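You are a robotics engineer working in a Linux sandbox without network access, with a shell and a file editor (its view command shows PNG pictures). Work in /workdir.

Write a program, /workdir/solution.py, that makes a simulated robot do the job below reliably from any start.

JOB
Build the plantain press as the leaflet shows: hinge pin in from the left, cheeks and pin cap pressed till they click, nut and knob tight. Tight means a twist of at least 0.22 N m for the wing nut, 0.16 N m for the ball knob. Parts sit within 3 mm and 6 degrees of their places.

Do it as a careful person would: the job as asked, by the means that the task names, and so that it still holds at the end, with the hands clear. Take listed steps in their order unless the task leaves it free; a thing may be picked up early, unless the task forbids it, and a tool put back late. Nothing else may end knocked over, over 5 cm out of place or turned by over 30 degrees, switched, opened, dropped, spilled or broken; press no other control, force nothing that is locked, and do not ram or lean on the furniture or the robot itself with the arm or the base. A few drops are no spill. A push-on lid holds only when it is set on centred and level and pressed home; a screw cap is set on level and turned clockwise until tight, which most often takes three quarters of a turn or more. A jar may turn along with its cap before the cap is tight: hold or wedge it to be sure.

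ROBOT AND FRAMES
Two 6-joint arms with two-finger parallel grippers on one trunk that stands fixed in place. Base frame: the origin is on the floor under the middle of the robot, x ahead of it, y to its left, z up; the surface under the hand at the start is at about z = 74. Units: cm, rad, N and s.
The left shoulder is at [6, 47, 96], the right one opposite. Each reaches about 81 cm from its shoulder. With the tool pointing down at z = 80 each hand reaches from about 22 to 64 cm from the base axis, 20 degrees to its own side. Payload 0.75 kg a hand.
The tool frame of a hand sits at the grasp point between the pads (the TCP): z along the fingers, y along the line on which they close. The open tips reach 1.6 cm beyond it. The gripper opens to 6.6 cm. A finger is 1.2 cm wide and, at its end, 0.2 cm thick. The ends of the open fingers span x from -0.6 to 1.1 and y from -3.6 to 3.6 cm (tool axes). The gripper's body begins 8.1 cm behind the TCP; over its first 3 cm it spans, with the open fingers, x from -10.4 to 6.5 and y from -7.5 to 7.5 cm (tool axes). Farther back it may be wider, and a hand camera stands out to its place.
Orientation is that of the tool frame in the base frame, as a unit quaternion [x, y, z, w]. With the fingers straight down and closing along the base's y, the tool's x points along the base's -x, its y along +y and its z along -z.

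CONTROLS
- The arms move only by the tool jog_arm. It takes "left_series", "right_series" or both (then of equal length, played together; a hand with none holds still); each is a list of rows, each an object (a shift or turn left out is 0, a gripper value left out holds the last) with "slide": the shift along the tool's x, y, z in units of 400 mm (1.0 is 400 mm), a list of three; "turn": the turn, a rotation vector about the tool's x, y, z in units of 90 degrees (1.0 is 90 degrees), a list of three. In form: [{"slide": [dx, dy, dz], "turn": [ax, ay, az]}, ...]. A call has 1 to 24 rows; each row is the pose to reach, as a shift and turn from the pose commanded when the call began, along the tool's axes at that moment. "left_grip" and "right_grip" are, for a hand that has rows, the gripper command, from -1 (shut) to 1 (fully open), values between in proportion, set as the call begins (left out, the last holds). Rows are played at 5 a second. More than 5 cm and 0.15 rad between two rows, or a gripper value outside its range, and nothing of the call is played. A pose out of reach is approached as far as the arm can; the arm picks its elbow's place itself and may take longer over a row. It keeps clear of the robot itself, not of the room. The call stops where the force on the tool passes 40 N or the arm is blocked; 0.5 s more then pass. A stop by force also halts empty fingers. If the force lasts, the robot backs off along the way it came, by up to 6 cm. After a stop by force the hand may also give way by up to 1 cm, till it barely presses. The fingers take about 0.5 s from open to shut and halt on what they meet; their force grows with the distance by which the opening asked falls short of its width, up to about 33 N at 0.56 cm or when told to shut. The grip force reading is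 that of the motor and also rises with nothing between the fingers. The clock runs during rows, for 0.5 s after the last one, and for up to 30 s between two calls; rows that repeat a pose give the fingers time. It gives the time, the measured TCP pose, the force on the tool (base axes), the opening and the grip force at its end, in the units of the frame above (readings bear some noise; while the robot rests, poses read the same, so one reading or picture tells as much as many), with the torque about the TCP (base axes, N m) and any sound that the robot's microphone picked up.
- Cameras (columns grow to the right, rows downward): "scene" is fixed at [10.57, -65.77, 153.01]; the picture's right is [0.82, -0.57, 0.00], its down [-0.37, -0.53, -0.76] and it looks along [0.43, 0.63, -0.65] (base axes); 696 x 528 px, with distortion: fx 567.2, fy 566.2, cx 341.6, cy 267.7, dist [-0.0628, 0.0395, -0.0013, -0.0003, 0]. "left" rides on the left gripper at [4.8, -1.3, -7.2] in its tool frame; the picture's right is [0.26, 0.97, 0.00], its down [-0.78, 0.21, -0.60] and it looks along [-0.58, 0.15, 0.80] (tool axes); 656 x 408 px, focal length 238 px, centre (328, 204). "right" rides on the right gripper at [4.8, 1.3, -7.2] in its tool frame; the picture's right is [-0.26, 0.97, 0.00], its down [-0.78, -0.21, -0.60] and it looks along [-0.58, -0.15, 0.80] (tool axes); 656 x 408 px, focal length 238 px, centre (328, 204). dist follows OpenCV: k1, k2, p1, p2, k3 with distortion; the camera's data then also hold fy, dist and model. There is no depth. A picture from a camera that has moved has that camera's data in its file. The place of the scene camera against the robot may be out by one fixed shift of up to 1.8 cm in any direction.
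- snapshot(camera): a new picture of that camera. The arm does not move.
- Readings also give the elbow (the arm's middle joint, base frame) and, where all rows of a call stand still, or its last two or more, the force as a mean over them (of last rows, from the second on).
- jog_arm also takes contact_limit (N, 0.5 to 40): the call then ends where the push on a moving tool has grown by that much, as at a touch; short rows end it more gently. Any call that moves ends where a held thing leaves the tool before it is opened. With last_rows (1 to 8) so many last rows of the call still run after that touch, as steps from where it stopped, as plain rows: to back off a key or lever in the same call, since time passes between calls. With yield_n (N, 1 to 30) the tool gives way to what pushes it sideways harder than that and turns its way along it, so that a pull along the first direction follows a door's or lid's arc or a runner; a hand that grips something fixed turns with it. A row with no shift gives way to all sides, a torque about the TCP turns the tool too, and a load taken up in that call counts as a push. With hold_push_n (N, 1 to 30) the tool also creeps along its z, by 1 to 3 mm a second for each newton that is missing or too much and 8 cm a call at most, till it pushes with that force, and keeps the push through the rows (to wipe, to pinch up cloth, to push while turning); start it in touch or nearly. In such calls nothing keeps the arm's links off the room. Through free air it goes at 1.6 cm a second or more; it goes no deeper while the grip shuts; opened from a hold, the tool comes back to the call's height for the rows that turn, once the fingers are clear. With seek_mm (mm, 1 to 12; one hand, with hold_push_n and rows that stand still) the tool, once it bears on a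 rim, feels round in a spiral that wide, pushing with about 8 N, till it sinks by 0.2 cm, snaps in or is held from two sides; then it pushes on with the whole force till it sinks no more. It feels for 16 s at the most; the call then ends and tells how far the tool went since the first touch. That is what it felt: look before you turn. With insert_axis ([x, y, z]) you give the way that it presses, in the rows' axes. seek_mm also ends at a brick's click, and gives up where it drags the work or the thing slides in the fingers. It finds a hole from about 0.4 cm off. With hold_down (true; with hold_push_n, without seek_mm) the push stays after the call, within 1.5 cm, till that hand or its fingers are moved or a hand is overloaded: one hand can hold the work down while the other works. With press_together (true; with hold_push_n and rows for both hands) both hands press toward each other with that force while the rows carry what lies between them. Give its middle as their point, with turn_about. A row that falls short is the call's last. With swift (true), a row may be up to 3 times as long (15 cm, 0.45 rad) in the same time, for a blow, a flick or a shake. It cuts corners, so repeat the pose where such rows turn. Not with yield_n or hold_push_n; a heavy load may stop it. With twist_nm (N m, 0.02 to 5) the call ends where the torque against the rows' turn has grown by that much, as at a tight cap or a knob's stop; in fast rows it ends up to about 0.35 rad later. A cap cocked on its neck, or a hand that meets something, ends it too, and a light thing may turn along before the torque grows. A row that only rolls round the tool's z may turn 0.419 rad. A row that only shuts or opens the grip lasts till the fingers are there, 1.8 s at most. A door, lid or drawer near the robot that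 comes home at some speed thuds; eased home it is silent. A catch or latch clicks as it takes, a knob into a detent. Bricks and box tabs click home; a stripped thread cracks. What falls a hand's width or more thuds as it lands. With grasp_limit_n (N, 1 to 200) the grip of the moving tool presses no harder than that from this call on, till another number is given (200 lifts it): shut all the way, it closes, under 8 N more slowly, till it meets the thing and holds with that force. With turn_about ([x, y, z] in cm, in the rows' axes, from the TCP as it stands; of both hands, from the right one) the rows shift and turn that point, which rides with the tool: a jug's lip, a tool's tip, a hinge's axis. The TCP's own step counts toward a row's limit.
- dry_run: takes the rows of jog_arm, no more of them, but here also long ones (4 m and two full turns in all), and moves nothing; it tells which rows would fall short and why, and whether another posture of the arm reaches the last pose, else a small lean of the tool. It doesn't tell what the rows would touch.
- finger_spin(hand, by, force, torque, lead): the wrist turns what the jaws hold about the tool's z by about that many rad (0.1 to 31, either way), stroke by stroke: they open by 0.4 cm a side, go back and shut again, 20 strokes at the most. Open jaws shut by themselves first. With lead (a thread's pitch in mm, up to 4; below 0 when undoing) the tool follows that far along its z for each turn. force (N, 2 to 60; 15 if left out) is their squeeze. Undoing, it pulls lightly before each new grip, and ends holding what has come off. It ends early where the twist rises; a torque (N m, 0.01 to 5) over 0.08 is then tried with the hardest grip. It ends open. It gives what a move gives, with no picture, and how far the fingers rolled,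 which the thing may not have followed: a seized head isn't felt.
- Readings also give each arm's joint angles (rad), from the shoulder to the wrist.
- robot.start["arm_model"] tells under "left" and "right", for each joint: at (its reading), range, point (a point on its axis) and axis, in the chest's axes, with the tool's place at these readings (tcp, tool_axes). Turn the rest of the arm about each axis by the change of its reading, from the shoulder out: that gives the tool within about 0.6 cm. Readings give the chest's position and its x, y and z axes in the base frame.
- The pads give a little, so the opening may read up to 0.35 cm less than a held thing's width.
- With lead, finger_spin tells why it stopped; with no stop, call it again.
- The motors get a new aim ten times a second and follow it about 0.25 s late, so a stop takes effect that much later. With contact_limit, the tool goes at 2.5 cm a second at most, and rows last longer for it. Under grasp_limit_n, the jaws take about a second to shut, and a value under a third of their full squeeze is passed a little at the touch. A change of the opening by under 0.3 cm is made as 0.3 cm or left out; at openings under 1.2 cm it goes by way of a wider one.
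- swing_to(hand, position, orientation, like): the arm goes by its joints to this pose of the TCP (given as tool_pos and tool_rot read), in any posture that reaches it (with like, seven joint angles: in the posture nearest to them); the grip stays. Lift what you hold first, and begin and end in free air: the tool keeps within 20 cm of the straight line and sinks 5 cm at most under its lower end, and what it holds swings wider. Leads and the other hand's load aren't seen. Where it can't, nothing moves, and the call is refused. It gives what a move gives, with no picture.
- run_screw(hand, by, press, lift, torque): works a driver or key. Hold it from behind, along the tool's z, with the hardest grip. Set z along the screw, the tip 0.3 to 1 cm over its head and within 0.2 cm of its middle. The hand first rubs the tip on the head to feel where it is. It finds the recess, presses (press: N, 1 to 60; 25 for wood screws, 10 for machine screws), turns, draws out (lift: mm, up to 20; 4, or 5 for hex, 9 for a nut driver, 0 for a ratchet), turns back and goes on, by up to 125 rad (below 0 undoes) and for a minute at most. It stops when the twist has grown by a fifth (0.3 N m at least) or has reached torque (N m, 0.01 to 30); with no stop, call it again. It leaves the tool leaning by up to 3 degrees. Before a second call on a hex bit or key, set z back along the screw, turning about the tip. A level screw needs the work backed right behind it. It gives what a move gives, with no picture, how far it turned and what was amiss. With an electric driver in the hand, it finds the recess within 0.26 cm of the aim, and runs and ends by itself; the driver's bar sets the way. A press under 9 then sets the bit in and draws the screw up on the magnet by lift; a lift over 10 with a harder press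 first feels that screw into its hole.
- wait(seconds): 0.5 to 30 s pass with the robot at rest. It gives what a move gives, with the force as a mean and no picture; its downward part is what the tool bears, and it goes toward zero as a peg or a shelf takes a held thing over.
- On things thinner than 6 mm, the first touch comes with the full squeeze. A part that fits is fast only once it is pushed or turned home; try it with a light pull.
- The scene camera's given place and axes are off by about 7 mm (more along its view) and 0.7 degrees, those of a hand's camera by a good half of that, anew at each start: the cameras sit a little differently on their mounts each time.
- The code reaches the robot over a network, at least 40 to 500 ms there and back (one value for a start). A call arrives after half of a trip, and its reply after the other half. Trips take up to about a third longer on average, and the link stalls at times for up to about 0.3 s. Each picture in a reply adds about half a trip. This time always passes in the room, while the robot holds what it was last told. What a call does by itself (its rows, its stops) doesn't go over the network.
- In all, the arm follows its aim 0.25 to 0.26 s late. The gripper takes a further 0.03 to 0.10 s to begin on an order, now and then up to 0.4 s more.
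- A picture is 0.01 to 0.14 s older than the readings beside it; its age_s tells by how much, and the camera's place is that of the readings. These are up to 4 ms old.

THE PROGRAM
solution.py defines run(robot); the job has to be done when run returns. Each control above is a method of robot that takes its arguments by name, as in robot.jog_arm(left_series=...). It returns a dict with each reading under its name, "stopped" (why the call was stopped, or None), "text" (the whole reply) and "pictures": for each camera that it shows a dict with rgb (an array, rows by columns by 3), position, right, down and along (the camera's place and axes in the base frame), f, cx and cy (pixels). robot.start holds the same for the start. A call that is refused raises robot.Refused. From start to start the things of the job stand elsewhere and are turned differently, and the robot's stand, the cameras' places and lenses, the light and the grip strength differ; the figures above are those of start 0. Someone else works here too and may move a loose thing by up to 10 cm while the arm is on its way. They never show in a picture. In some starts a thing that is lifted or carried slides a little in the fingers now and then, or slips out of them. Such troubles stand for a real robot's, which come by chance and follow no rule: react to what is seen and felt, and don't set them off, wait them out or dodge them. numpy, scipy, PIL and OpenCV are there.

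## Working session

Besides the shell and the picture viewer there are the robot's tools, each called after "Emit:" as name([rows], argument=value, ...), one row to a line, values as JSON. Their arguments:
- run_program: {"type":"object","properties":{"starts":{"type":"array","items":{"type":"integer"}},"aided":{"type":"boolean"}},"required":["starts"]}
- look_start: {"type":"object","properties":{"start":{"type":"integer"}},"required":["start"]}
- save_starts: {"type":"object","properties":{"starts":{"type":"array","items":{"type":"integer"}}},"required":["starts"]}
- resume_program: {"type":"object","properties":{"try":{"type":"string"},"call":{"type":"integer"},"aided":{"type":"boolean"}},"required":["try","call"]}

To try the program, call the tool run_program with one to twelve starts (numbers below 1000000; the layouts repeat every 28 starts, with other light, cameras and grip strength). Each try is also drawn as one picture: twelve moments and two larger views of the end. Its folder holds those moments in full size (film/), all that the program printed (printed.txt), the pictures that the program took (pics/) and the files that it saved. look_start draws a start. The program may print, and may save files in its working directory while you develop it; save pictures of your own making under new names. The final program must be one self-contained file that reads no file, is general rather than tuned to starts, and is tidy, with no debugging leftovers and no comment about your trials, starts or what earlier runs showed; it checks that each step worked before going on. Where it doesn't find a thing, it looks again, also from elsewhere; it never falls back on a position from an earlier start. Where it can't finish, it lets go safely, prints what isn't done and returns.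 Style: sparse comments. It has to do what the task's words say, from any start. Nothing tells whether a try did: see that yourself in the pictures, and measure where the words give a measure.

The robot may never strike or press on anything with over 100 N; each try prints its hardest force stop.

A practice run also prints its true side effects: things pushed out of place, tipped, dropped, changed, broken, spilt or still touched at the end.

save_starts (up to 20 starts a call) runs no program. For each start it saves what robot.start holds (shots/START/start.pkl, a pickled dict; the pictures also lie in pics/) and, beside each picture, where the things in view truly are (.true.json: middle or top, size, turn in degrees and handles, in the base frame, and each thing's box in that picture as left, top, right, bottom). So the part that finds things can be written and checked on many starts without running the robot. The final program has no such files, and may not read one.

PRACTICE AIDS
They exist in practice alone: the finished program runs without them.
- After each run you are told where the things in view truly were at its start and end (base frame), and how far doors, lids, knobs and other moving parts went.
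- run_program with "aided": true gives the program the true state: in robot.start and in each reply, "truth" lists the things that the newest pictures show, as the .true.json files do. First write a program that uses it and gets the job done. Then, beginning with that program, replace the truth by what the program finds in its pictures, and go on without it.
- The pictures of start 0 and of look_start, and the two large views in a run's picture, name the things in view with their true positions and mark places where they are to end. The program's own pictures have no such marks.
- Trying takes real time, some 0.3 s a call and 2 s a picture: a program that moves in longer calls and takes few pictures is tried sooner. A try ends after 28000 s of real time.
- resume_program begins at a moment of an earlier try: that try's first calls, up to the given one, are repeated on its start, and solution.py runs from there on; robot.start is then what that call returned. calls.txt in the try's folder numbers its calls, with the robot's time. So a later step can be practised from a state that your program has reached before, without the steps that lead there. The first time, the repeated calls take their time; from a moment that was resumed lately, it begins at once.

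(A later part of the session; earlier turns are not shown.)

```bash
cd /workdir; cat src/d_arm.py src/e_scene.py
```

```text
class Trouble(Exception):
    pass


class Lost(Trouble):
    """A part is no longer where it was thought to be."""

    def __init__(self, text, part, pose):
        super().__init__(text)
        self.part, self.pose = part, pose


DOWN = turn('y', 180)
JOINTS = [0, 1, 3, 4, 5, 6]
FINE_JOINTS = [1, 3, 4]
STIFFNESS = np.array([70, 265, 227, 35, 58, 25.0])
FULL_OPENING = 6.6


def hand(x, y, z, yaw=0.0, tilt=0.0):
    """Tool pose with the fingers down, leaning by tilt toward the heading yaw, where its camera looks."""
    return shift(x, y, z) @ turn('z', yaw) @ turn('y', -tilt) @ DOWN


class Arm:
    """Moves in true poses: it makes up for the joints' offsets (fix) and for their friction (slack)."""

    def __init__(self, robot, side):
        self.robot, self.side = robot, side
        model, chest = robot.start['arm_model'][side], np.array(robot.start['chest position'])
        self.zero, self.limits = np.array(model['at'])[JOINTS], np.array(model['range'])[JOINTS]
        self.points = np.array(model['point'])[JOINTS] + chest
        self.axes = np.array(model['axis'])[JOINTS]
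        self.axes /= norm(self.axes, axis=1)[:, None]
        self.tool = frame(*np.array(model['tool_axes']), model['tcp'] + chest)
        self.fix = np.zeros(9)
        self.slack = np.c_[[0, -18, -8, 0, 0, 0], [5.5, 13, 7, 2, 2.5, 5]] * 1e-3
        self.doubt = np.array([np.diag([3e-3 + 0.3 * abs(sag), 0.2 * band]) ** 2 for sag, band in self.slack])
        self.held, self.in_hand, self.busy, self.heard = None, None, False, ''
        self.read(robot.start)
        self.aim = self.forward(self.q)[0]
        picture = robot.start['pictures'][side]
        self.mount = inv(self.aim) @ View(picture, None).pose
        self.grey = table_tone(picture['rgb'])

    def forward(self, q):
        T, axes, points = np.eye(4), [], []
        for axis, point, change in zip(self.axes, self.points, q - self.zero):
            axes.append(T[:3, :3] @ axis)
            points.append(carry(T, point))
            T = T @ shift(*point) @ twist(np.r_[0, 0, 0, axis * change]) @ shift(*-point)
        T = T @ self.tool
        return T, np.c_[np.cross(axes, T[:3, 3] - points), axes].T

    def backward(self, goal, q):
        scale = np.r_[1, 1, 1, 20, 20, 20]
        for _ in range(25):
            T, jacobian = self.forward(q)
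            error, jacobian = scale * np.r_[goal[:3, 3] - T[:3, 3], untwist(goal @ inv(T))[3:]], scale[:, None] * jacobian
            if norm(error) < 1e-3:
                break
            step = np.linalg.solve(jacobian.T @ jacobian + 0.02 * np.eye(6), jacobian.T @ error)
            q = q + step / max(1, abs(step).max() / 0.3)
        return q

    def posture(self, goal):
        """Rough joints for a pose, with the elbow up and the wrist not flipped."""
        x, y, z = carry(goal, [0, 0, -20]) - self.points[1]
        bearing, rise, fold = np.arctan2(y, x), np.arctan2(z, np.hypot(x, y)), np.arccos(min(norm([x, y, z]) / 60.6, 1))
        forearm = Rotation.from_euler('ZY', [bearing, np.pi / 2 - rise + fold])
        roll, pitch, spin = (forearm.inv() * Rotation.from_matrix(goal[:3, :3])).as_euler('ZYZ')
        sense = self.axes[0, 2]
        return np.array([sense * bearing, 1.375 - rise - fold, 0.196 + 2 * fold, sense * roll, pitch, sense * spin])

    def joints(self, goal, near):
        return self.backward(shift(*-self.fix[6:]) @ goal, near + self.fix[:6]) - self.fix[:6]

    def true_pose(self, q, fix):
        return shift(*fix[6:]) @ self.forward(q + fix[:6])[0]

    @property
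    def pose(self):
        return self.true_pose(self.q, self.fix)

    def stretch(self, goal):
        """Distance from the shoulder to the wrist; the straight arm has 60.6."""
        return norm(carry(goal, [0, 0, -20]) - self.points[1] - self.fix[6:])

    def read(self, reply):
        key = self.side + '_'
        T = shift(*reply[key + 'tool_pos'])
        T[:3, :3] = Rotation.from_quat(reply[key + 'tool_rot']).as_matrix()
        self.q = self.backward(T, np.array(reply[key + 'joint angles'])[JOINTS])
        self.width = reply[key + 'width']
        self.force = np.array(reply.get(key + 'mean force', reply[key + 'ft_force']))
        self.moment = np.array(reply[key + 'moment'])
        self.heard += ' '.join(line for line in reply['text'].splitlines() if line.startswith('heard'))

    def rows(self, poses):
        rows = [untwist(inv(self.aim) @ T) for T in poses]
        return [{'slide': (v[:3] / 40).tolist(), 'turn': (v[3:] / (np.pi / 2)).tolist()} for v in rows]

    def poses(self, aims):
        poses = [self.aim]
        for q in aims:
            last, T = poses[-1], self.forward(q)[0]
            step = untwist(inv(last) @ T)
            count = int(max(norm(step[:3]) / 4.5, norm(step[3:]) / 0.14)) + 1
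            poses += [between(last, T, s / count) for s in range(1, count + 1)]
        return np.array(poses[1:])

    def after(self, reply, aim):
        self.read(reply)
        self.aim = aim
        if reply['stopped']:
            self.take_over()
        if self.held and self.width < 0.4:
            part, self.held = self.held, None
            raise Lost(f'the {part} has left the fingers', part, self.pose @ self.in_hand)
        return reply['stopped']

    def take_over(self):
        """Makes the commanded pose a known one; rows count from it."""
        q = self.q + self.slack[:, 0]
        self.aim = self.forward(q)[0]
        self.read(self.robot.swing_to(hand=self.side, position=self.aim[:3, 3].tolist(), like=np.insert(q, 2, 0).tolist(),
                                      orientation=Rotation.from_matrix(self.aim[:3, :3]).as_quat().tolist()))

    def play(self, aims, **options):
        """Sends joint aims, at most 24 to a call. Returns why they were stopped, or None."""
        poses = self.poses(aims)
        for part in np.array_split(poses, -(-len(poses) // 24)):
            stopped = self.after(self.robot.jog_arm(**{self.side + '_series': self.rows(part)}, **options), part[-1])
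            if stopped:
                return stopped

    def path(self, goals, pace):
        """Joint aims along straight lines, each ahead of its joint by the friction; also the last joints."""
        start, q, way, aims = self.pose, self.q, np.zeros(6), []
        for goal in goals:
            move = untwist(inv(start) @ goal)
            count = int(max(norm(move[:3]) / pace, norm(move[3:]) / 0.08, 0) * 1.25) + 1
            for s in np.arange(1, count + 1) / count:
                q, last = self.joints(between(start, goal, s - 0.25 * np.sin(2 * np.pi * s) / (2 * np.pi)), q), q
                way = np.clip(way + (q - last) / 1.5e-3, -1, 1)
                aims.append(q + self.slack[:, 0] + way * self.slack[:, 1])
            start = goal
        if norm(self.true_pose(q, self.fix)[:3, 3] - start[:3, 3]) > 0.5:
            raise Trouble(f'the {self.side} hand cannot reach {start[:3, 3].round()}')
        return aims, q, way

    def learn(self, q, way, travel, noise):
        """Updates each joint's sag and friction from how far it fell short of q."""
        self.doubt[:, 0, 0] += (2e-4 + min(travel, 0.7) * np.array([1, 5, 3, 2, 2, 1]) * 1e-3) ** 2
        self.doubt[:, 1, 1] += (0.02 * self.slack[:, 1]) ** 2
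        for j in np.flatnonzero(abs(way) == 1):
            h = np.array([1, way[j]])
            gain = self.doubt[j] @ h / (h @ self.doubt[j] @ h + noise ** 2)
            self.slack[j] += gain * np.clip(q[j] - self.q[j], -0.015, 0.015)
            self.doubt[j] -= np.outer(gain, h @ self.doubt[j])

    def move(self, *goals, pace=2.5, free=True, **options):
        aims, q, way = self.path(goals, pace)
        travel = abs(q - self.q).max()
        rest = q + self.slack[:, 0] + 0.3 * way * self.slack[:, 1]
        stopped = self.play(aims + [aims[-1], rest], **options)
        if free and not stopped:
            self.learn(q, way, travel, 2.5e-3 if pace < 1.3 else 5e-3)
        return stopped

    def swings(self, point):
        """How a point of the tool moves with each joint."""
        T, jacobian = self.forward(self.q + self.fix[:6])
        return jacobian[:3] + np.cross(jacobian[3:].T, T[:3, :3] @ point).T

    def fine_step(self, point, step):
        """Turns of the shoulder and the wrist that shift this point of the tool; the other joints stay stuck."""
        jacobian, change = self.swings(point)[:, FINE_JOINTS], np.zeros(6)
        change[FINE_JOINTS] = np.linalg.solve(jacobian.T @ jacobian + 4 * np.eye(3), jacobian.T @ step)
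        return change

    def creep(self, change):
        lead, still = np.where(abs(change) > 8e-4, np.sign(change), 0) * self.slack[:, 1], self.q + self.slack[:, 0]
        count = 2 + int(abs(change).max() / 6e-3)
        aims = [still + lead + change * s / count for s in range(1, count + 1)]
        return self.play(aims + [aims[-1], aims[-1] - 0.7 * lead])

    def settle(self, goal, point, way, within):
        """Brings a point of the tool to its place, most exactly across the direction way."""
        place = carry(goal, point)
        for _ in range(6):
            miss = place - carry(self.pose, point)
            if norm(miss) > 0.35 or angle(inv(goal) @ self.pose) > 1.0:
                self.move(goal, pace=0.5)
            elif norm(miss - 0.7 * (miss @ way) * way / (way @ way)) > within:
                self.creep(self.fine_step(point, miss))
            else:
                break

    def leaning(self, q, force):
        """Joint aims that press with this force (base axes) on what holds the tool at q."""
        push = self.forward(q)[1][:3].T @ force / 100 / STIFFNESS
        return q + self.slack[:, 0] + push

    def stir(self, point, place, way, force, radius):
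        """Presses lightly along way while a point of the tool circles about a place."""
        across = np.linalg.svd(way[None])[2][1:]
        off = across.T @ across @ (place - carry(self.pose, point))
        start = self.leaning(self.q, force * way)
        start += np.clip((start - self.q - self.slack[:, 0]) / 2e-3, -1, 1) * self.slack[:, 1]
        circles = [radius * (0.3 + 0.7 * s) * np.array([np.cos(19 * s), np.sin(19 * s)]) for s in np.linspace(0, 1, 21)]
        return self.play([start + self.fine_step(point, off + c @ across) for c in circles] + [start, start])

    def opening(self, width):
        return {self.side + '_grip': float(np.clip(2 * width / FULL_OPENING - 1, -1, 1))}

    def grip(self, width, rows=4):
        return self.play([self.q + self.slack[:, 0]] * rows, **self.opening(width))

    def roll(self, q, degrees, wait, **options):
        """Holds the joint aims q for some rows, then turns the hand clockwise."""
        start, count = self.forward(q)[0], int(abs(degrees) / 23) + 1
        poses = [start] * wait + [start @ turn('z', degrees * s / count) for s in range(1, count + 1)]
        return self.after(self.robot.jog_arm(**{self.side + '_series': self.rows(poses)}, **options), poses[-1])

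class Scene:
    """Where things are. A Kalman filter holds both arms' offsets and the places of the base and the boards."""

    def __init__(self, robot):
        self.robot = robot
        self.left, self.right = Arm(robot, 'left'), Arm(robot, 'right')
        self.state = np.zeros(18 + 3 * len(HOLDERS))
        self.left.fix, self.right.fix = self.state[:9], self.state[9:18]
        arm = np.r_[np.radians([1.2, 0.7, 0.7, 3.5, 2.5, 2.5]), 0.4, 0.4, 0.3]
        self.doubt = np.diag(np.r_[arm, arm, np.ones(3 * len(HOLDERS))] ** 2)
        self.found, self.home, self.lost = set(), set(), {}
        self.sits = {part: (board, shift(*place)) for part, (board, place, _) in PARTS.items()}

    def other(self, arm):
        return self.left if arm is self.right else self.right

    def slots(self, holder):
        return 18 + 3 * HOLDERS.index(holder) + np.arange(3)

    def pose(self, holder):
        return flat(*self.state[self.slots(holder)])

    def unsure(self, holder, length, degrees):
        i = self.slots(holder)
        self.doubt[i, i] += np.array([length, length, degrees]) ** 2

    def whereabouts(self, part):
        holder, seat = self.sits[part]
        return self.pose(holder) @ seat

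    def load(self, holder):
        return [part for part, (on, _) in self.sits.items() if on == holder]

    def shape(self, holder, without=()):
        parts = [SHAPES[part].at(self.sits[part][1]) for part in self.load(holder) if part not in without]
        return sum(parts, Shape() if holder in without else SHAPES[holder])

    def snap(self, arm):
        picture = self.robot.snapshot(camera=arm.side)['pictures'][arm.side]
        return View(picture, arm.grey)

    def things(self, without=()):
        return sum((self.shape(h, without).at(self.pose(h)) for h in self.found), Shape())

    def surroundings(self, arm, without=()):
        """What the hand's camera should see, in its own frame."""
        near, other = fingers(arm.width), self.other(arm)
        if norm((other.pose - arm.pose)[:3, 3]) < 25:
            near += fingers(other.width).at(inv(arm.pose) @ other.pose)
        if arm.held and arm.held not in without:
            near += SHAPES[arm.held].at(arm.in_hand)
        return near.at(inv(arm.mount)) + self.things(without).at(inv(arm.pose @ arm.mount))

    def calibrate(self, arm):
        """Finds the camera's place on the hand from the outline of the fingers."""
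        given, fits = inv(arm.mount), []
        for opening in (2.5, 4.5, 3.5, 5.5, 3.0, 4.0):
            arm.grip(opening)
            view = self.snap(arm)
            view.grey = arm.grey = table_tone(view.rgb)
            blades, knuckles, roots = (fingers(arm.width, (piece,)) for piece in range(3))
            tries = []
            for depth in np.arange(-1.5, 1.6, 0.5):
                pose = view.fit(blades, given @ shift(z=depth), spreads((0.5, 0.5, 0.05), 0.2), Shape(), 32)[0]
                tries.append(view.fit(blades + knuckles, given, spreads(0.6, 0.3), roots.at(pose), 16, pose))
            pose = max(tries, key=lambda t: t[1])[0]
            pose, share, _ = view.fit(blades + knuckles, given, spreads(0.6, 0.3), roots.at(pose), 6, pose)
            note('calibrate', share, dg(inv(given) @ pose))
            for other in fits:
                if share > 0.9 - 0.05 * len(fits) and norm(untwist(inv(other) @ pose)[:3]) < 0.08:
                    arm.mount = inv(between(other, pose, 0.5))
                    return
            fits.append(pose)
        raise Trouble(f'the {arm.side} camera does not show its fingers clearly')

    def match(self, arm, view, holder, place, extra, reach, loose=()):
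        """Fits a holder that is expected at place. Returns the share of its edges found
        and a function that enters the result in the filter."""
        slots = np.r_[np.arange(9) + 9 * (arm is self.right), self.slots(holder)]

        def predict(v):
            return inv(arm.true_pose(arm.q, v[:9]) @ twist(v[12:]) @ arm.mount) @ flat(*v[9:12])

        values = np.r_[arm.fix, place, np.zeros(6)]
        prior = predict(values)
        slopes = np.stack([untwist(inv(prior) @ predict(values + 1e-4 * e)) / 1e-4 for e in np.eye(18)], 1)
        H = np.zeros((6, len(self.state)))
        H[:, slots] = slopes[:, :12]
        doubt = self.doubt.copy()
        doubt[slots[9:], slots[9:]] += np.array([extra[0], extra[0], extra[1]]) ** 2
        spread = H @ doubt @ H.T + slopes[:, 12:] @ spreads(0.08, 0.3) @ slopes[:, 12:].T
        others = self.surroundings(arm, [thing for thing in [holder] + self.load(holder) if thing not in loose])
        pose, share, left = view.fit(self.shape(holder, loose), prior, spread, others, reach, fewest=2 * reach + 10 * extra[0])

        def accept():
            gain = doubt @ H.T @ inv(spread)
            self.state[slots[9:]] = place
            self.state += gain @ untwist(inv(prior) @ pose)
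            self.doubt = doubt - gain @ (spread - left) @ gain.T
            self.found.add(holder)
            return arm.pose @ arm.mount @ pose

        return share, accept

    def search(self, arm, view, holder):
        shape, tries = self.shape(holder), []
        yaws, turns = (range(-90, 90, 4), (0,)) if holder == 'base' else (range(-45, 45, 4), (0, 90, 180, 270))
        for x, y, yaw in view.candidates(arm.pose @ arm.mount, shape, fingers(arm.width).at(inv(arm.mount)), yaws, 3):
            if any((norm(self.state[self.slots(h)[:2]] - (x, y)) < 14) != (h == holder) for h in self.found):
                continue
            for more in turns:
                share, accept = self.match(arm, view, holder, (x, y, yaw + more), (3, 6), 16)
                tries.append((share - 0.02 * (more > 0), accept))
        share, accept = max(tries, key=lambda t: t[0], default=(0, None))
        note('search', holder, share)
        return (share - 0.1, accept) if share > 0.7 else (0, None)

    def look(self, arm, holder, view=None, loose=()):
        """The holder's pose as this hand sees it now, or None. Loose parts on it don't count."""
        view, tries = view or self.snap(arm), []
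        if holder in self.found:
            for extra, reach, enough in (((0.1, 0.4), 10, 0.6), ((1.0, 4), 30, 0.85)):
                share, accept = self.match(arm, view, holder, self.state[self.slots(holder)].copy(), extra, reach, loose)
                note('look', holder, share)
                if share > enough:
                    return accept()
                tries.append((share + 0.1 * (not tries) * (share > 0.4), accept))
        share, accept = max(tries + [self.search(arm, view, holder)], key=lambda t: t[0])
        return accept() if share > 0.45 else None

    def sight(self, arm, view, part, prior, spread, reach=8, fewest=8):
        """Fits one part near the pose prior. Returns its pose and the share of its edges found."""
        camera, others = arm.pose @ arm.mount, self.surroundings(arm, [part])
        pose, share, _ = view.fit(SHAPES[part], inv(camera) @ prior, spread, others, reach, step=2, fewest=fewest)
        return camera @ pose, share

    def nearest(self, point):
        return min(self.found, key=lambda holder: norm((point - self.pose(holder)[:3, 3])[:2]))

    def floor(self, xy):
        """Height of the table, board or base at these places."""
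        heights = np.full(len(xy), TABLE)
        for holder in self.found:
            inside = abs(carry(inv(self.pose(holder)), np.c_[xy, heights])[:, :2]) < SHAPES[holder].corners()[:, :2].max(0)
            heights[inside.all(1)] = TABLE + (2.4 if holder == 'base' else 1.2)
        return heights

    def scan(self, arm, view, part, centre, radius, guesses):
        """The best fit of a stray part, at a guess or anywhere round centre: the share of its edges found, and its pose."""
        camera, shape = arm.pose @ arm.mount, SHAPES[part]
        cell = np.clip(np.ptp(shape.corners(), axis=0).max() / 25, 0.2, 0.7)
        xy = np.mgrid[-radius:radius:cell, -radius:radius:cell].reshape(2, -1).T + centre[:2]
        places = np.c_[xy, self.floor(xy)]
        places = places[view.inside(view.pixels(carry(inv(camera), places))) & (xy[:, 0] > TRUNK_FRONT)]
        uv = np.mgrid[2:view.size[1] + 2:4, 2:view.size[0] + 2:4][::-1].transpose(1, 2, 0)
        depth, _, colour = view.cast(self.surroundings(arm, [part]), uv.reshape(-1, 2))
        front = (depth + np.where(colour == NAMES.index('oak'), 0.5, -1.5)).reshape(uv.shape[:2])
        tries = [(0.05, pose) for pose in guesses]
        for k, rests in enumerate(RESTS[part] if len(places) else []):
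            rests = [turn('z', heading(guesses[0])) @ rest for rest in rests]
            tries += [(-0.03 * (k > 0) - 0.1 * (pose[2, 2] < -0.9), pose) for pose in view.spots(camera, shape, rests, places, front, cell)[:4]]
        fits = [(bonus, *self.sight(arm, view, part, pose, spreads(0.25, 4), 8, 40)) for bonus, pose in tries]
        note('scan', *['%.2f %s' % (s + b, T[:3, 3].round(1)) for b, T, s in fits if s > 0.4])
        bonus, pose, share = max(fits, key=lambda t: t[0] + t[2])
        if part == 'punch':
            fits = [self.sight(arm, view, part, pose @ turn('z', yaw), spreads(0.1, (1, 1, 8)), 8, 40) for yaw in (0, 22, -22, 45)]
            note('scan', 'square', np.array([s for _, s in fits]))
            pose, share = max(fits, key=lambda t: t[1])
        return share + bonus, pose
```

```bash
cd /workdir; cat src/f_plan.py; sed -n 1,380p src/g_job.py
```

```text
PINCH = np.array([0.33, 0.0, 1.2])
FINGERTIP = np.array([0.34, 0.0, 1.52])
DOWNWARD = np.array([0.0, 0.0, -1.0])
REACH = 59.3
SAFE_HEIGHT = TABLE + 19


def outline(shape, count=5):
    ends = np.concatenate([s[1] for s in shape.solids])
    return np.concatenate([ends[:, 0] + s * (ends[:, 1] - ends[:, 0]) for s in np.linspace(0, 1, count)])


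def gripper(arm, width):
    """Points on the outside of the hand, in the tool's frame."""
    body = box((-3, 3), 15, (-11, -8.1), 'black') + box((-10.4, 3), 5, (-18, -8.6), 'black')
    camera = box(3.2, 3.2, (-2.8, 0.1), 'black').at(arm.mount)
    return np.r_[outline(fingers(width, (0,)), 8), outline(fingers(width, (2,)) + camera, 3), outline(body)]


def distance(points, shape):
    """Roughly how far the points stay from the shape, 3 cm at most."""
    return min([(points @ s[0][:, :3].T + s[0][:, 3]).max(1).min() for s in shape.solids] + [3.0])


def pulled_in(arm, goal):
    toward = (arm.points[1] - carry(goal, [0, 0, -20])) * [1, 1, 0]
    while arm.stretch(goal) > REACH - 0.5:
        goal = shift(*0.3 * toward / norm(toward)) @ goal
    return goal


def within_reach(arm, poses):
    return next((T for T in poses if arm.stretch(shift(z=2) @ T) < REACH - 0.7), poses[-1])


def raised(arm, pose):
    return pulled_in(arm, shift(z=max(SAFE_HEIGHT - pose[2, 3], 0)) @ pose)


def waypoints(arm, start, end):
    """Poses on the straight way from start to end, turned the way round that the wrist's joints allow."""
    first, last, poses = arm.posture(start), arm.posture(end), []
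    count = int(abs(last - first)[3:].max() / 0.9) + 1
    for s in np.arange(1, count) / count:
        pose = arm.forward(first + s * (last - first))[0]
        pose[:3, 3] = (start + s * (end - start))[:3, 3]
        poses.append(pulled_in(arm, pose))
    return [start, *poses, end]


def askew(arm, point, direction):
    """How far a direction at this point is off the line from the shoulder, as a cost."""
    return (np.degrees(np.angle(complex(*direction[:2]) / complex(*(point - arm.points[1])[:2]))) / 70) ** 2


def strain(arm, goal, points, obstacles):
    """How awkward it is to come down to this pose and to leave it upward."""
    stretch = max(arm.stretch(goal), arm.stretch(shift(z=3.5) @ goal))
    if stretch > REACH:
        return 100 + stretch
    points = carry(goal, points)
    room = min(distance(np.r_[points, points + [0, 0, 2], points + [0, 0, 5]], obstacles),
               points[:, 2].min() - TABLE + 0.5)
    q = np.array([arm.posture(goal), arm.posture(shift(z=12) @ goal)])
    margin = min((q - arm.limits[:, 0]).min(), (arm.limits[:, 1] - q).min(), (np.pi - abs(q[1] - q[0]).max()) / 6)
    return (0.25 * max(stretch - 55, 0) ** 2 + 6 * max(1.2 - room, 0) ** 2 + 30 * max(0.2 - room, 0)
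            + askew(arm, goal[:3, 3], -goal[:3, 0]) + 300 * max(0.2 - margin, 0) + 40 * max(0.3 - q[0, 4], 0))


def grip_pose(point, yaw=0.0, tilt=0.0, roll=0.0):
    return shift(*point) @ turn('z', yaw) @ turn('x', roll) @ hand(0, 0, 0, 0, tilt) @ shift(*-PINCH)


def spins(axis, angles):
    return [turn(axis, a) for a in angles]


AS_IS, TWOFOLD, SQUARE, ROUND = (spins('z', range(0, 360, step)) for step in (360, 180, 90, 20))
SWIVELS = (0, 5, -5, 11, -11, 19, -19)
FOOT, PIN_END = (0, 0, 0), (0, -7.9, 0)
PITCH, SPIN_OPENING = 0.125, 5.6
LEVER_REST = shift(-10.2, 4.8, 2.45) @ turn('z', 90)
TORQUES = {'nut': 0.36, 'knob': 0.28}
ON_LEVER = ('lever', 'punch', 'washer', 'nut', 'knob')
# Part: hand, point to pinch, width there, heading of the hand, turns that leave it alike, the way it goes in,
# how far from its seat it is let go, and the rims on that way: how far from the seat each is met, and by which point.
Handling = namedtuple('Handling', 'side point width yaw turns way short rims')
HANDLING = {
    'right cheek': Handling('left', (0, 0, 5.0), 1.4, 0, TWOFOLD, DOWNWARD, 0.2, [(1.5, FOOT)]),
    'left cheek': Handling('left', (0, 0, 5.0), 1.4, 0, TWOFOLD, DOWNWARD, 0.2, [(1.5, FOOT)]),
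    'cup': Handling('left', (0, 0, 1.5), 5.8, 0, ROUND, DOWNWARD, 0, [(0.6, FOOT)]),
    'stop': Handling('left', (0, 0, 2.9), 2.2, 0, ROUND, DOWNWARD, 0, [(1.3, FOOT)]),
    'punch': Handling('left', (0, 0, 3.75), 1.2, 0, SQUARE, DOWNWARD, 0, [(1.4, FOOT)]),
    'lever': Handling('left', (-0.3, 0, 0.8), 3.6, 0, AS_IS, DOWNWARD, 0, [(4.3, FOOT), (3.0, (7.5, 0, 0)), (1.8, FOOT)]),
    'pin': Handling('left', (0, 0.8, -0.1), 1.8, -90, spins('y', range(-30, 31, 10)), (0, -1, 0), 0.3,
                    [(7.9, PIN_END), (6.4, FOOT), (2.7, FOOT)]),
    'cap': Handling('right', (0, -0.9, 0.17), 2.0, 90, spins('y', range(-30, 31, 10)), (0, 1, 0), 0.4, [(1.1, FOOT)]),
    'washer': Handling('right', (0, 0, 0.25), 2.7, 0, ROUND, DOWNWARD, 0.7, [(2.0, FOOT)]),
    'nut': Handling('right', (0, 0, 0.85), 1.7, 90, TWOFOLD, DOWNWARD, 0.9, [(1.5, FOOT)]),
    'knob': Handling('right', (0, 0, 2.75), 3.7, 0, ROUND, DOWNWARD, 0.9, [(1.6, FOOT)]),
}
# Where a part that has fallen over is pinched, if not at its usual point.
WAISTS = {'punch': (0, 0, 2.25), 'nut': (0, 0, 1.65), 'knob': (0, 0, 3.15)}
# Hand: the face on the hinge's axis that it pushes, and its heading, lean, opening and pushing point for that.
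Pushing = namedtuple('Pushing', 'face yaw tilt width point')
PUSHING = {'left': Pushing((8.5, 4.5, 6.9), -90, 45, 0, np.array([-0.6, 0, 1.6])),
           'right': Pushing((8.5, -5.5, 7.0), 90, 20, 0.6, np.array([-0.85, 0, -0.4]))}
# Where to try next when a part misses its hole: along the camera's line of sight, and across it.
MISSES = [(0, 0), (0, 0), (0.14, 0), (-0.14, 0), (0, 0.12), (0, -0.12), (0.28, 0), (-0.28, 0)]
VIEWPOINTS = [(50, 27, 100, 15, 5), (42, 14, 102, 10, 10), (54, 38, 100, 0, 10), (34, 24, 100, 30, -10)]


def middle(part, pose):
    corners = SHAPES[part].corners()
    return carry(pose, (corners.min(0) + corners.max(0)) / 2)


def fallen(pose):
    return pose[2, 2] < 0.75


def footprint_gap(place, others):
    base = np.c_[outline(box(24, 12, (0.5, 0.6), 'green'), 13)[:, :2], np.full(13 * 12, 0.5)]
    return distance(carry(flat(*place), base), others)


class Job(Scene):
    def park(self, arm):
        s = 1 if arm is self.left else -1
        self.travel(arm, hand(34, 38 * s, 98, -15 * s))

    def clear_way(self, arm):
        other = self.other(arm)
        if abs(other.pose[1, 3]) < 33 and not other.busy:
            self.park(other)

    def travel(self, arm, goal):
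        if norm((goal - arm.pose)[:2, 3]) < 4 and angle(inv(goal) @ arm.pose) < 15:
            arm.move(goal)
        else:
            arm.move(*waypoints(arm, raised(arm, arm.pose), raised(arm, goal)), goal)

    def see(self, arm, holder, view=None, loose=()):
        pose = self.look(arm, holder, view, loose)
        if pose is None:
            raise Trouble(f'the {holder} is not to be seen')
        return pose

    def hunt(self, arm, holder):
        s = 1 if arm is self.left else -1
        for x, y, z, yaw, tilt in VIEWPOINTS:
            self.travel(arm, hand(x, s * y, z, -s * yaw, tilt))
            if self.look(arm, holder) is not None:
                note(holder, self.state[self.slots(holder)])
                return
        raise Trouble(f'the {holder} is nowhere to be seen')

    def survey(self):
        for arm, s in ((self.right, -1), (self.left, 1)):
            arm.take_over()
            arm.move(hand(40, s * 30, 98, -s * 10, -5))
            self.calibrate(arm)
            arm.grip(FULL_OPENING, 1)
        self.hunt(self.right, 'lever board')
        self.park(self.right)
        self.hunt(self.left, 'press board')
        self.hunt(self.left, 'base')

    def next_drag(self, goal_x):
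        """The next short shift of the base between the boards, toward where both hands reach it."""
        x, y, yaw = self.state[self.slots('base')]
        boards = sum((box(25, 24, (-9, 9), 'oak').at(self.pose(b)) for b in HOLDERS[1:]), Shape())
        dx = max(goal_x - x, -5.0)

        def cost(dy):
            gaps = [footprint_gap((x + s * dx, y + dy, yaw), boards) for s in (1, 1.7)]
            return sum(max(2.0 - g, 0) ** 2 for g in gaps) + 0.5 * abs(y + dy - 6) + 0.1 * dy ** 2

        return np.array([dx, min(np.linspace(-0.4, 0.4, 9) * dx, key=cost), 0])

    def draw_base_near(self):
        """Hooks the shut fingers into the round recess and pulls."""
        arm, tip = self.left, np.array([0.6, 0, 1.55])

        def hook(place):
            lean = shift(*place) @ turn('x', -15)
            return within_reach(arm, [lean @ hand(0, 0, 0, 0, tilt) @ shift(*-tip) for tilt in range(-6, 42, 2)])

        def recess(height, x=0.0):
            return carry(base, [1, 0, height]) + [x, 0, 0]

        base = self.pose('base')
        goal_x = TRUNK_FRONT + 5.5 - carry(turn('z', heading(base)), SHAPES['base'].corners())[:, 0].min()
        arm.grip(0)
        self.travel(arm, pulled_in(arm, hook(recess(12))))
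        for height in (5.5, 3.2, 1.3):
            base = self.see(arm, 'base')
            arm.move(hook(recess(height, -0.9)), pace=0.8, free=height > 3)
        for _ in range(30):
            base = self.see(arm, 'base')
            step = self.next_drag(goal_x)
            note('drag', dg(base)[[0, 1, 5]], step, carry(inv(base) @ arm.pose, tip))
            if step[0] > -1.0 or carry(inv(base) @ arm.pose, tip)[2] > 2.4:
                break
            along = step / norm(step)
            free, wall, end = (arm.joints(hook(recess(1.35) + s), arm.q) for s in (0.6 * along, 1.5 * along, 1.7 * along + step))
            pull = along * min(17, 6.2 / norm(arm.forward(wall)[1][:3] @ (arm.leaning(wall, along) - arm.leaning(wall, 0 * along))))
            stroke = [(0, 0.4), (0, 0.8)] + [(s, 1) for s in np.linspace(0, 1, 15)] + [(1, 1), (1, 0.6), (0.9, 0.2)]
            arm.play([arm.leaning(free, 4 * DOWNWARD)] * 3
                     + [arm.leaning(wall + s * (end - wall), k * pull + DOWNWARD) for s, k in stroke])
            self.state[self.slots('base')[:2]] = (carry(arm.pose, tip) - 1.3 * along - base[:3, 0])[:2]
            self.unsure('base', 0.7, 2)
        arm.move(shift(x=0.6) @ arm.pose, shift(0.6, 0, 10) @ arm.pose, pace=1.5, free=False)
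        if self.see(arm, 'base')[0, 3] > goal_x + 2:
            raise Trouble('the base has not come near')
        note('base', self.state[self.slots('base')])

    def seat_of(self, part):
        if part in HOSTS:
            host, point = HOSTS[part]
            return shift(*carry(self.sits[host][1], point))
        return shift(*PARTS[part][2])

    def off_seat(self, part):
        """How far the part still has to go, and how far it is off that line."""
        miss = (self.seat_of(part) - inv(self.pose('base')) @ self.whereabouts(part))[:3, 3]
        return miss @ HANDLING[part].way, norm(np.cross(miss, HANDLING[part].way))

    def place_of(self, part):
        return self.pose('base') @ self.seat_of(part)

    def obstacles(self, part, near):
        solids = self.things([part]) + box((0, TRUNK_FRONT), 150, (TABLE, TABLE + 9), 'black')
        return Shape(s for s in solids.solids if (s[0] @ np.r_[near, 1]).max() < 18)

    def best_turn(self, arm, part, pose, grip, width, turns):
        """The strain and the turn of a round or square part with which the hand comes at it most easily."""
        points, obstacles = gripper(arm, width), self.obstacles(part, pose[:3, 3])
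        return min(((strain(arm, pose @ T @ grip, points, obstacles), T) for T in turns), key=lambda t: t[0])

    def above_floor(self, pose, grip):
        """The grip, raised as far as the fingertips need to stay off what the part lies on."""
        tips = carry(pose @ grip, fingers(1, (0,)).corners())
        lift = self.floor(carry(pose @ grip, [PINCH])[:, :2])[0] + 0.05 - tips[:, 2].min()
        return inv(pose) @ shift(z=max(lift, 0)) @ pose @ grip

    def plan_grip(self, arm, part, place):
        """The hand's pose on the part that suits both picking and placing, and the strain of picking it so."""
        how, pose, options = HANDLING[part], self.whereabouts(part), []
        for tilt in range(0 if how.way is DOWNWARD else 16, 45, 4):
            grip = self.above_floor(pose, grip_pose(how.point, how.yaw, tilt))
            first, T = self.best_turn(arm, part, pose, grip, min(how.width + 1.6, FULL_OPENING), how.turns)
            second, _ = self.best_turn(arm, part, place, grip, how.width + 0.8, ROUND if part == 'nut' else how.turns)
            options.append((first + second + (tilt / 30) ** 2, T @ grip, first, tilt, second))
        best = min(options, key=lambda t: t[0])
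        note('grip', part, *best[2:])
        return best[1:3]

    def free_spot(self, *arms):
        """A place on the bare table that is handy for these arms."""
        def cost(point):
            gap = min(norm(np.maximum(abs(carry(inv(self.pose(h)), point)) - SHAPES[h].corners().max(0), 0)[:2]) for h in HOLDERS)
            return max(9 - gap, 0) ** 2 + 0.1 * abs(point[1]) + max(0.3 * (norm((point - a.points[1])[:2]) - 38) for a in arms) ** 2

        return min((np.array([x, y, TABLE]) for x in range(28, 53, 2) for y in range(-44, 61, 2)), key=cost)

    def plan_rest(self, arm, part, spot, grip, width, tilt):
        """How to put a part down at a spot, as upright as the hand can turn it: the strain and the pose.
        Given the tilt at which it was taken, it may also be laid down as it lay, with a better heading."""
        how, options, obstacles = HANDLING[part], [], self.obstacles(part, spot)
        upright, points = np.degrees(np.arctan2(-grip[2, 0], -grip[2, 2])), gripper(arm, min(width + 1.6, FULL_OPENING))
        for lean in {np.clip(upright, -most, most) for most in range(36, 73, 6)} | {upright if tilt is None else tilt}:
            for yaw in range(0, 360, 20):
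                rest = shift(*spot) @ laid_down(part, hand(0, 0, 0, yaw, lean) @ inv(grip))
                cost = 14 if lean == tilt != upright else 0.5 * abs(upright - lean)
                if fallen(rest) or how.way is not DOWNWARD:
                    cost += 2 * askew(getattr(self, how.side), spot, rest[:3, :3] @ ((0, 0, 1) if fallen(rest) else how.way))
                options.append((cost + strain(arm, rest @ grip, points, obstacles), rest))
        return min(options, key=lambda t: t[0])

    def plan_turning(self, part, at_once):
        """For a part that lies awkwardly: the arm, grip, width and tilt with which it is best put right."""
        pose, owner, options = self.whereabouts(part), getattr(self, HANDLING[part].side), []
        spots = {arm: self.free_spot(arm, owner) for arm in (self.left, self.right)}
        point = carry(pose, (WAISTS.get(part) if fallen(pose) else None) or HANDLING[part].point)
        lying = abs(pose[2, 2]) < 0.7
        toward = np.degrees(np.angle(complex(*pose[:2, 2 if lying else 0])))
        for yaw in toward + np.arange(0, 360, 180 if lying else 90):
            width = np.ptp(carry(turn('z', -yaw) @ pose, SHAPES[part].corners())[:, 1])
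            for tilt in range(-42, 50, 7) if width < 6.1 else ():
                grip = self.above_floor(pose, inv(pose) @ grip_pose(point, yaw, tilt) @ shift(z=0.3))
                for arm in spots:
                    cost = self.best_turn(arm, part, pose, grip, min(width + 1.6, FULL_OPENING), AS_IS)[0]
                    options.append((cost + 10 * (arm is not owner), arm, grip, width, tilt))
        best = np.inf, None
        for cost, arm, grip, width, tilt in sorted(options, key=lambda t: t[0]):
            if cost < min(best[0], 70):
                plan = grip, width, None if at_once else tilt
                best = min(best, (cost + self.plan_rest(arm, part, spots[arm], *plan)[0], (arm, *plan)), key=lambda t: t[0])
        if best[1] is None:
            raise Trouble(f'the {part} lies out of reach')
        note('turning', part, best[0], best[1][0].side, dg(pose @ best[1][1]), *best[1][2:])
        return best[1]

    def find(self, arm, part, view=None, least=0.3):
        """Looks at the part where it last sat."""
        holder, seat = self.sits[part]
        view = view or self.snap(arm)
        riders = [p for p in self.load(holder) if p == part or part == 'lever' and p in ON_LEVER and part in self.home]
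        under = self.look(arm, holder, view, riders)
        under = self.pose(holder) if under is None else under
        if part in self.home:
            near, far = spreads((0.06, 0.1, 0.01), (0.1, 0.1, 1.2)), spreads((0.15, 0.4, 0.01), (0.1, 0.1, 4))
        else:
            near, far = spreads((0.1, 0.1, 0.04), (0.4, 0.4, 1.5)), spreads(0.4, (3, 3, 6))
        pose, share = self.sight(arm, view, part, under @ seat, near)
        if share < 0.8:
            turns = spins('z', range(-90, 90, 20)) if (part, holder) == ('nut', 'base') else AS_IS
            others = [self.sight(arm, view, part, under @ seat @ T, far, 20) for T in turns]
            pose, share = max([(pose, share)] + [(T, s - 0.12) for T, s in others], key=lambda t: t[1])
        note('find', part, share, dg(inv(under @ shift(*PARTS[part][2 if holder == 'base' else 1])) @ pose))
        if share < least:
            raise Lost(f'the {part} is not where it was', part, under @ seat)
        if share > 0.45:
            for p in riders:
                self.sits[p] = holder, inv(under) @ pose @ inv(seat) @ self.sits[p][1]
        return pose

    def overlook(self, arm, point, heights, aside=0, stray=Shape()):
        """A picture from the first of these heights that has room, with the point just short of the fingertips."""
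        def pose(height, yaw, tilt):
            tool = hand(0, 0, TABLE + height, np.degrees(np.arctan2(outward[1], outward[0])) + yaw, tilt)
            camera = tool @ arm.mount
            ray = camera[:3, :3] @ [0, -0.33, 1]
            return shift(*(point - camera[:3, 3] - ray * (TABLE + 2 - camera[2, 3]) / ray[2])[:2]) @ tool

        outward, points, obstacles = point - arm.points[1], gripper(arm, arm.width), self.obstacles(None, point) + stray
        poses = [pose(height, yaw, tilt) for height in heights for yaw in (aside, aside / 2, 0) for tilt in (0, 10, 20)]
        goal = next((T for T in poses if strain(arm, shift(z=-1) @ T, points, obstacles) < 5), pulled_in(arm, poses[-1]))
        self.clear_way(arm)
        self.travel(arm, goal)
        view = self.snap(arm)
        self.look(arm, self.nearest(point), view)
        return view

    def locate(self, part):
        """Searches for a part that has been moved or has fallen, first round where it was last."""
        how, last, (board, place, _) = HANDLING[part], self.lost[part], PARTS[part]
        near = [middle(part, last) + (x, y, 0) for x, y in ((0, 0), (-8, 0), (8, 0), (0, -14), (0, 14))]
        far = [np.array([x, y, TABLE]) for x in (32, 48, 64) for y in (-32, -12, 8, 28, 48)]
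        guesses, best = [self.pose(board) @ shift(*place), self.place_of(part) @ shift(*np.multiply(how.way, -how.short)), last], (0, None)
        for count, centre in enumerate(near + sorted(far, key=lambda p: norm(p - near[0]))):
            arm = getattr(self, how.side)
            if norm((centre - arm.points[1])[:2]) > 68:
                arm = self.other(arm)
            centre[0] = max(centre[0], TRUNK_FRONT + 6)
            arm.grip(FULL_OPENING, 1)
            view = self.overlook(arm, centre, [19])
            share, pose = self.scan(arm, view, part, centre, 14, guesses)
            if share > 0.55:
                view = self.overlook(arm, middle(part, pose), [14])
                again, pose = self.scan(arm, view, part, middle(part, pose), 3, [pose])
                best = max(best, (0.3 * share + 0.7 * again, pose), key=lambda t: t[0])
            note('locate', part, count, share, best[0], dg(best[1]))
            if best[0] > max(0.85 - 0.05 * count, 0.62):
                holder = self.nearest(middle(part, best[1]))
                self.sits[part] = holder, inv(self.pose(holder)) @ best[1]
                del self.lost[part]
                return
        raise Trouble(f'the {part} is nowhere to be seen')

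    def check_hold(self, arm, view, swivels=SWIVELS):
        """Measures where the part sits in the fingers. The pads square it up, but it may slide or swivel between them."""
        gripped, fits = shift(*-PINCH) @ arm.gripped, []
        slip = untwist(shift(*-PINCH) @ arm.in_hand @ inv(gripped)) * [1, 0, 1, 0, 1, 0]
        for sunk, swivel in [(0, swivel) for swivel in swivels] + [(sunk, 0) for sunk in (0.3, 0.6, 0.9, 1.3, -0.3)]:
            if sunk and max(share for share, _ in fits) > 0.6:
                break
            held = shift(*sunk * arm.pose[2, :3] * [-1, 0, -1]) @ turn('y', swivel) @ twist(slip) @ gripped
            give = moved_spread(spreads((0.1, 0.06, 0.1), (1, 1.8, 1)), held)
            pose, share = self.sight(arm, view, arm.held, arm.pose @ shift(*PINCH) @ held, give, 10)
            fits.append((share - 0.05 * (swivel != 0) - 0.002 * abs(swivel) - 0.1 * (sunk != 0), pose))
            if fits[-1][0] > 0.92:
                break
        share, pose = max(fits, key=lambda t: t[0])
        note('hold', share, len(fits), arm.width, dg(shift(*-PINCH) @ inv(arm.pose) @ pose @ inv(gripped)))
        if share > 0.6:
            arm.in_hand = inv(arm.pose) @ pose

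    def take(self, arm, part, grip, width):
        """Grips a part and lifts it; a pin or cap that is part of the way in is drawn out first."""
        how, pose, opening = HANDLING[part], self.whereabouts(part), min(width + 1.6, FULL_OPENING)
        top = carry(pose, SHAPES[part].corners())[:, 2].max() - carry(pose @ grip, PINCH)[2] + 1.0
        self.left.heard = self.right.heard = ''
        self.clear_way(arm)
        arm.grip(opening, 1)
        self.travel(arm, pulled_in(arm, shift(z=top + 4) @ pose @ grip))
        arm.move(pulled_in(arm, shift(z=top + 0.4) @ self.find(arm, part) @ grip), pace=1.2)
        pose = self.find(arm, part)
        arm.move(pulled_in(arm, shift(z=top) @ pose @ grip), pose @ grip, pace=0.8)
        arm.settle(pose @ grip, PINCH, DOWNWARD, 0.09)
        note('at grip', dg(inv(pose @ grip) @ arm.pose))
        arm.grip(0, 5)
        note('width', arm.width)
        if abs(arm.width - width + 0.1) > 0.45:
            arm.grip(opening)
            raise Lost(f'the fingers have missed the {part}', part, pose)
        to_go, aside = self.off_seat(part)
        arm.held, arm.in_hand, arm.gripped = part, inv(arm.pose) @ pose, inv(grip)
        del self.sits[part]
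        if how.way is not DOWNWARD and aside < 1 and 0 < to_go < how.rims[0][0]:
            arm.move(shift(*self.pose('base')[:3, :3] @ how.way * (to_go - how.rims[0][0] - 1)) @ arm.pose, pace=0.5, free=False)
        arm.move(shift(z=1.0) @ arm.pose, shift(z=2.5) @ arm.pose, pulled_in(arm, shift(z=6) @ arm.pose), pace=0.7, free=False)
        self.check_hold(arm, self.snap(arm))

    def put_down(self, arm, tilt=None):
        """Sets the held part on the table. It may roll or tip there, so it counts as lost."""
        part = arm.held
        spot = self.free_spot(arm, getattr(self, HANDLING[part].side))
        cost, rest = self.plan_rest(arm, part, spot, inv(arm.in_hand), arm.width, tilt)
        note('rest', part, cost, dg(rest), dg(rest @ inv(arm.in_hand)))
        self.clear_way(arm)
        self.travel(arm, pulled_in(arm, shift(z=4) @ rest @ inv(arm.in_hand)))
        view = self.snap(arm)
        self.check_hold(arm, view)
        self.look(arm, self.nearest(rest[:3, 3]), view)
        goal = rest @ inv(arm.in_hand)
        arm.move(shift(z=1) @ goal, pace=0.8)
        arm.settle(shift(z=0.6) @ goal, PINCH, DOWNWARD, 0.3)
        arm.move(shift(z=-0.3) @ goal, pace=0.25, free=False)
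        note('put', dg(inv(rest) @ arm.pose @ arm.in_hand), arm.force)
        arm.held, self.lost[part] = None, rest
        arm.grip(min(arm.width + 2.5, FULL_OPENING))
        arm.move(pulled_in(arm, shift(z=7) @ arm.pose), pace=1.0)

    def prepare(self, arm, part, place):
        """The grip with which a part can be brought to a place; if it lies awkwardly, it is put right first."""
        for attempt in range(5):
            if not fallen(self.whereabouts(part)):
                grip, cost = self.plan_grip(arm, part, place)
                if cost < 25 + 15 * attempt:
                    return grip, HANDLING[part].width
            helper, grip, width, tilt = self.plan_turning(part, attempt > 0)
            self.take(helper, part, grip, width)
            self.put_down(helper, tilt)
            self.locate(part)
        raise Trouble(f'the {part} does not lie so that it can be taken')

    def aim_part(self, arm, turned, afresh=False, entered=False):
        """Looks at the held part and the base; returns the tool's pose that puts the part in its seat."""
        view = self.snap(arm)
```

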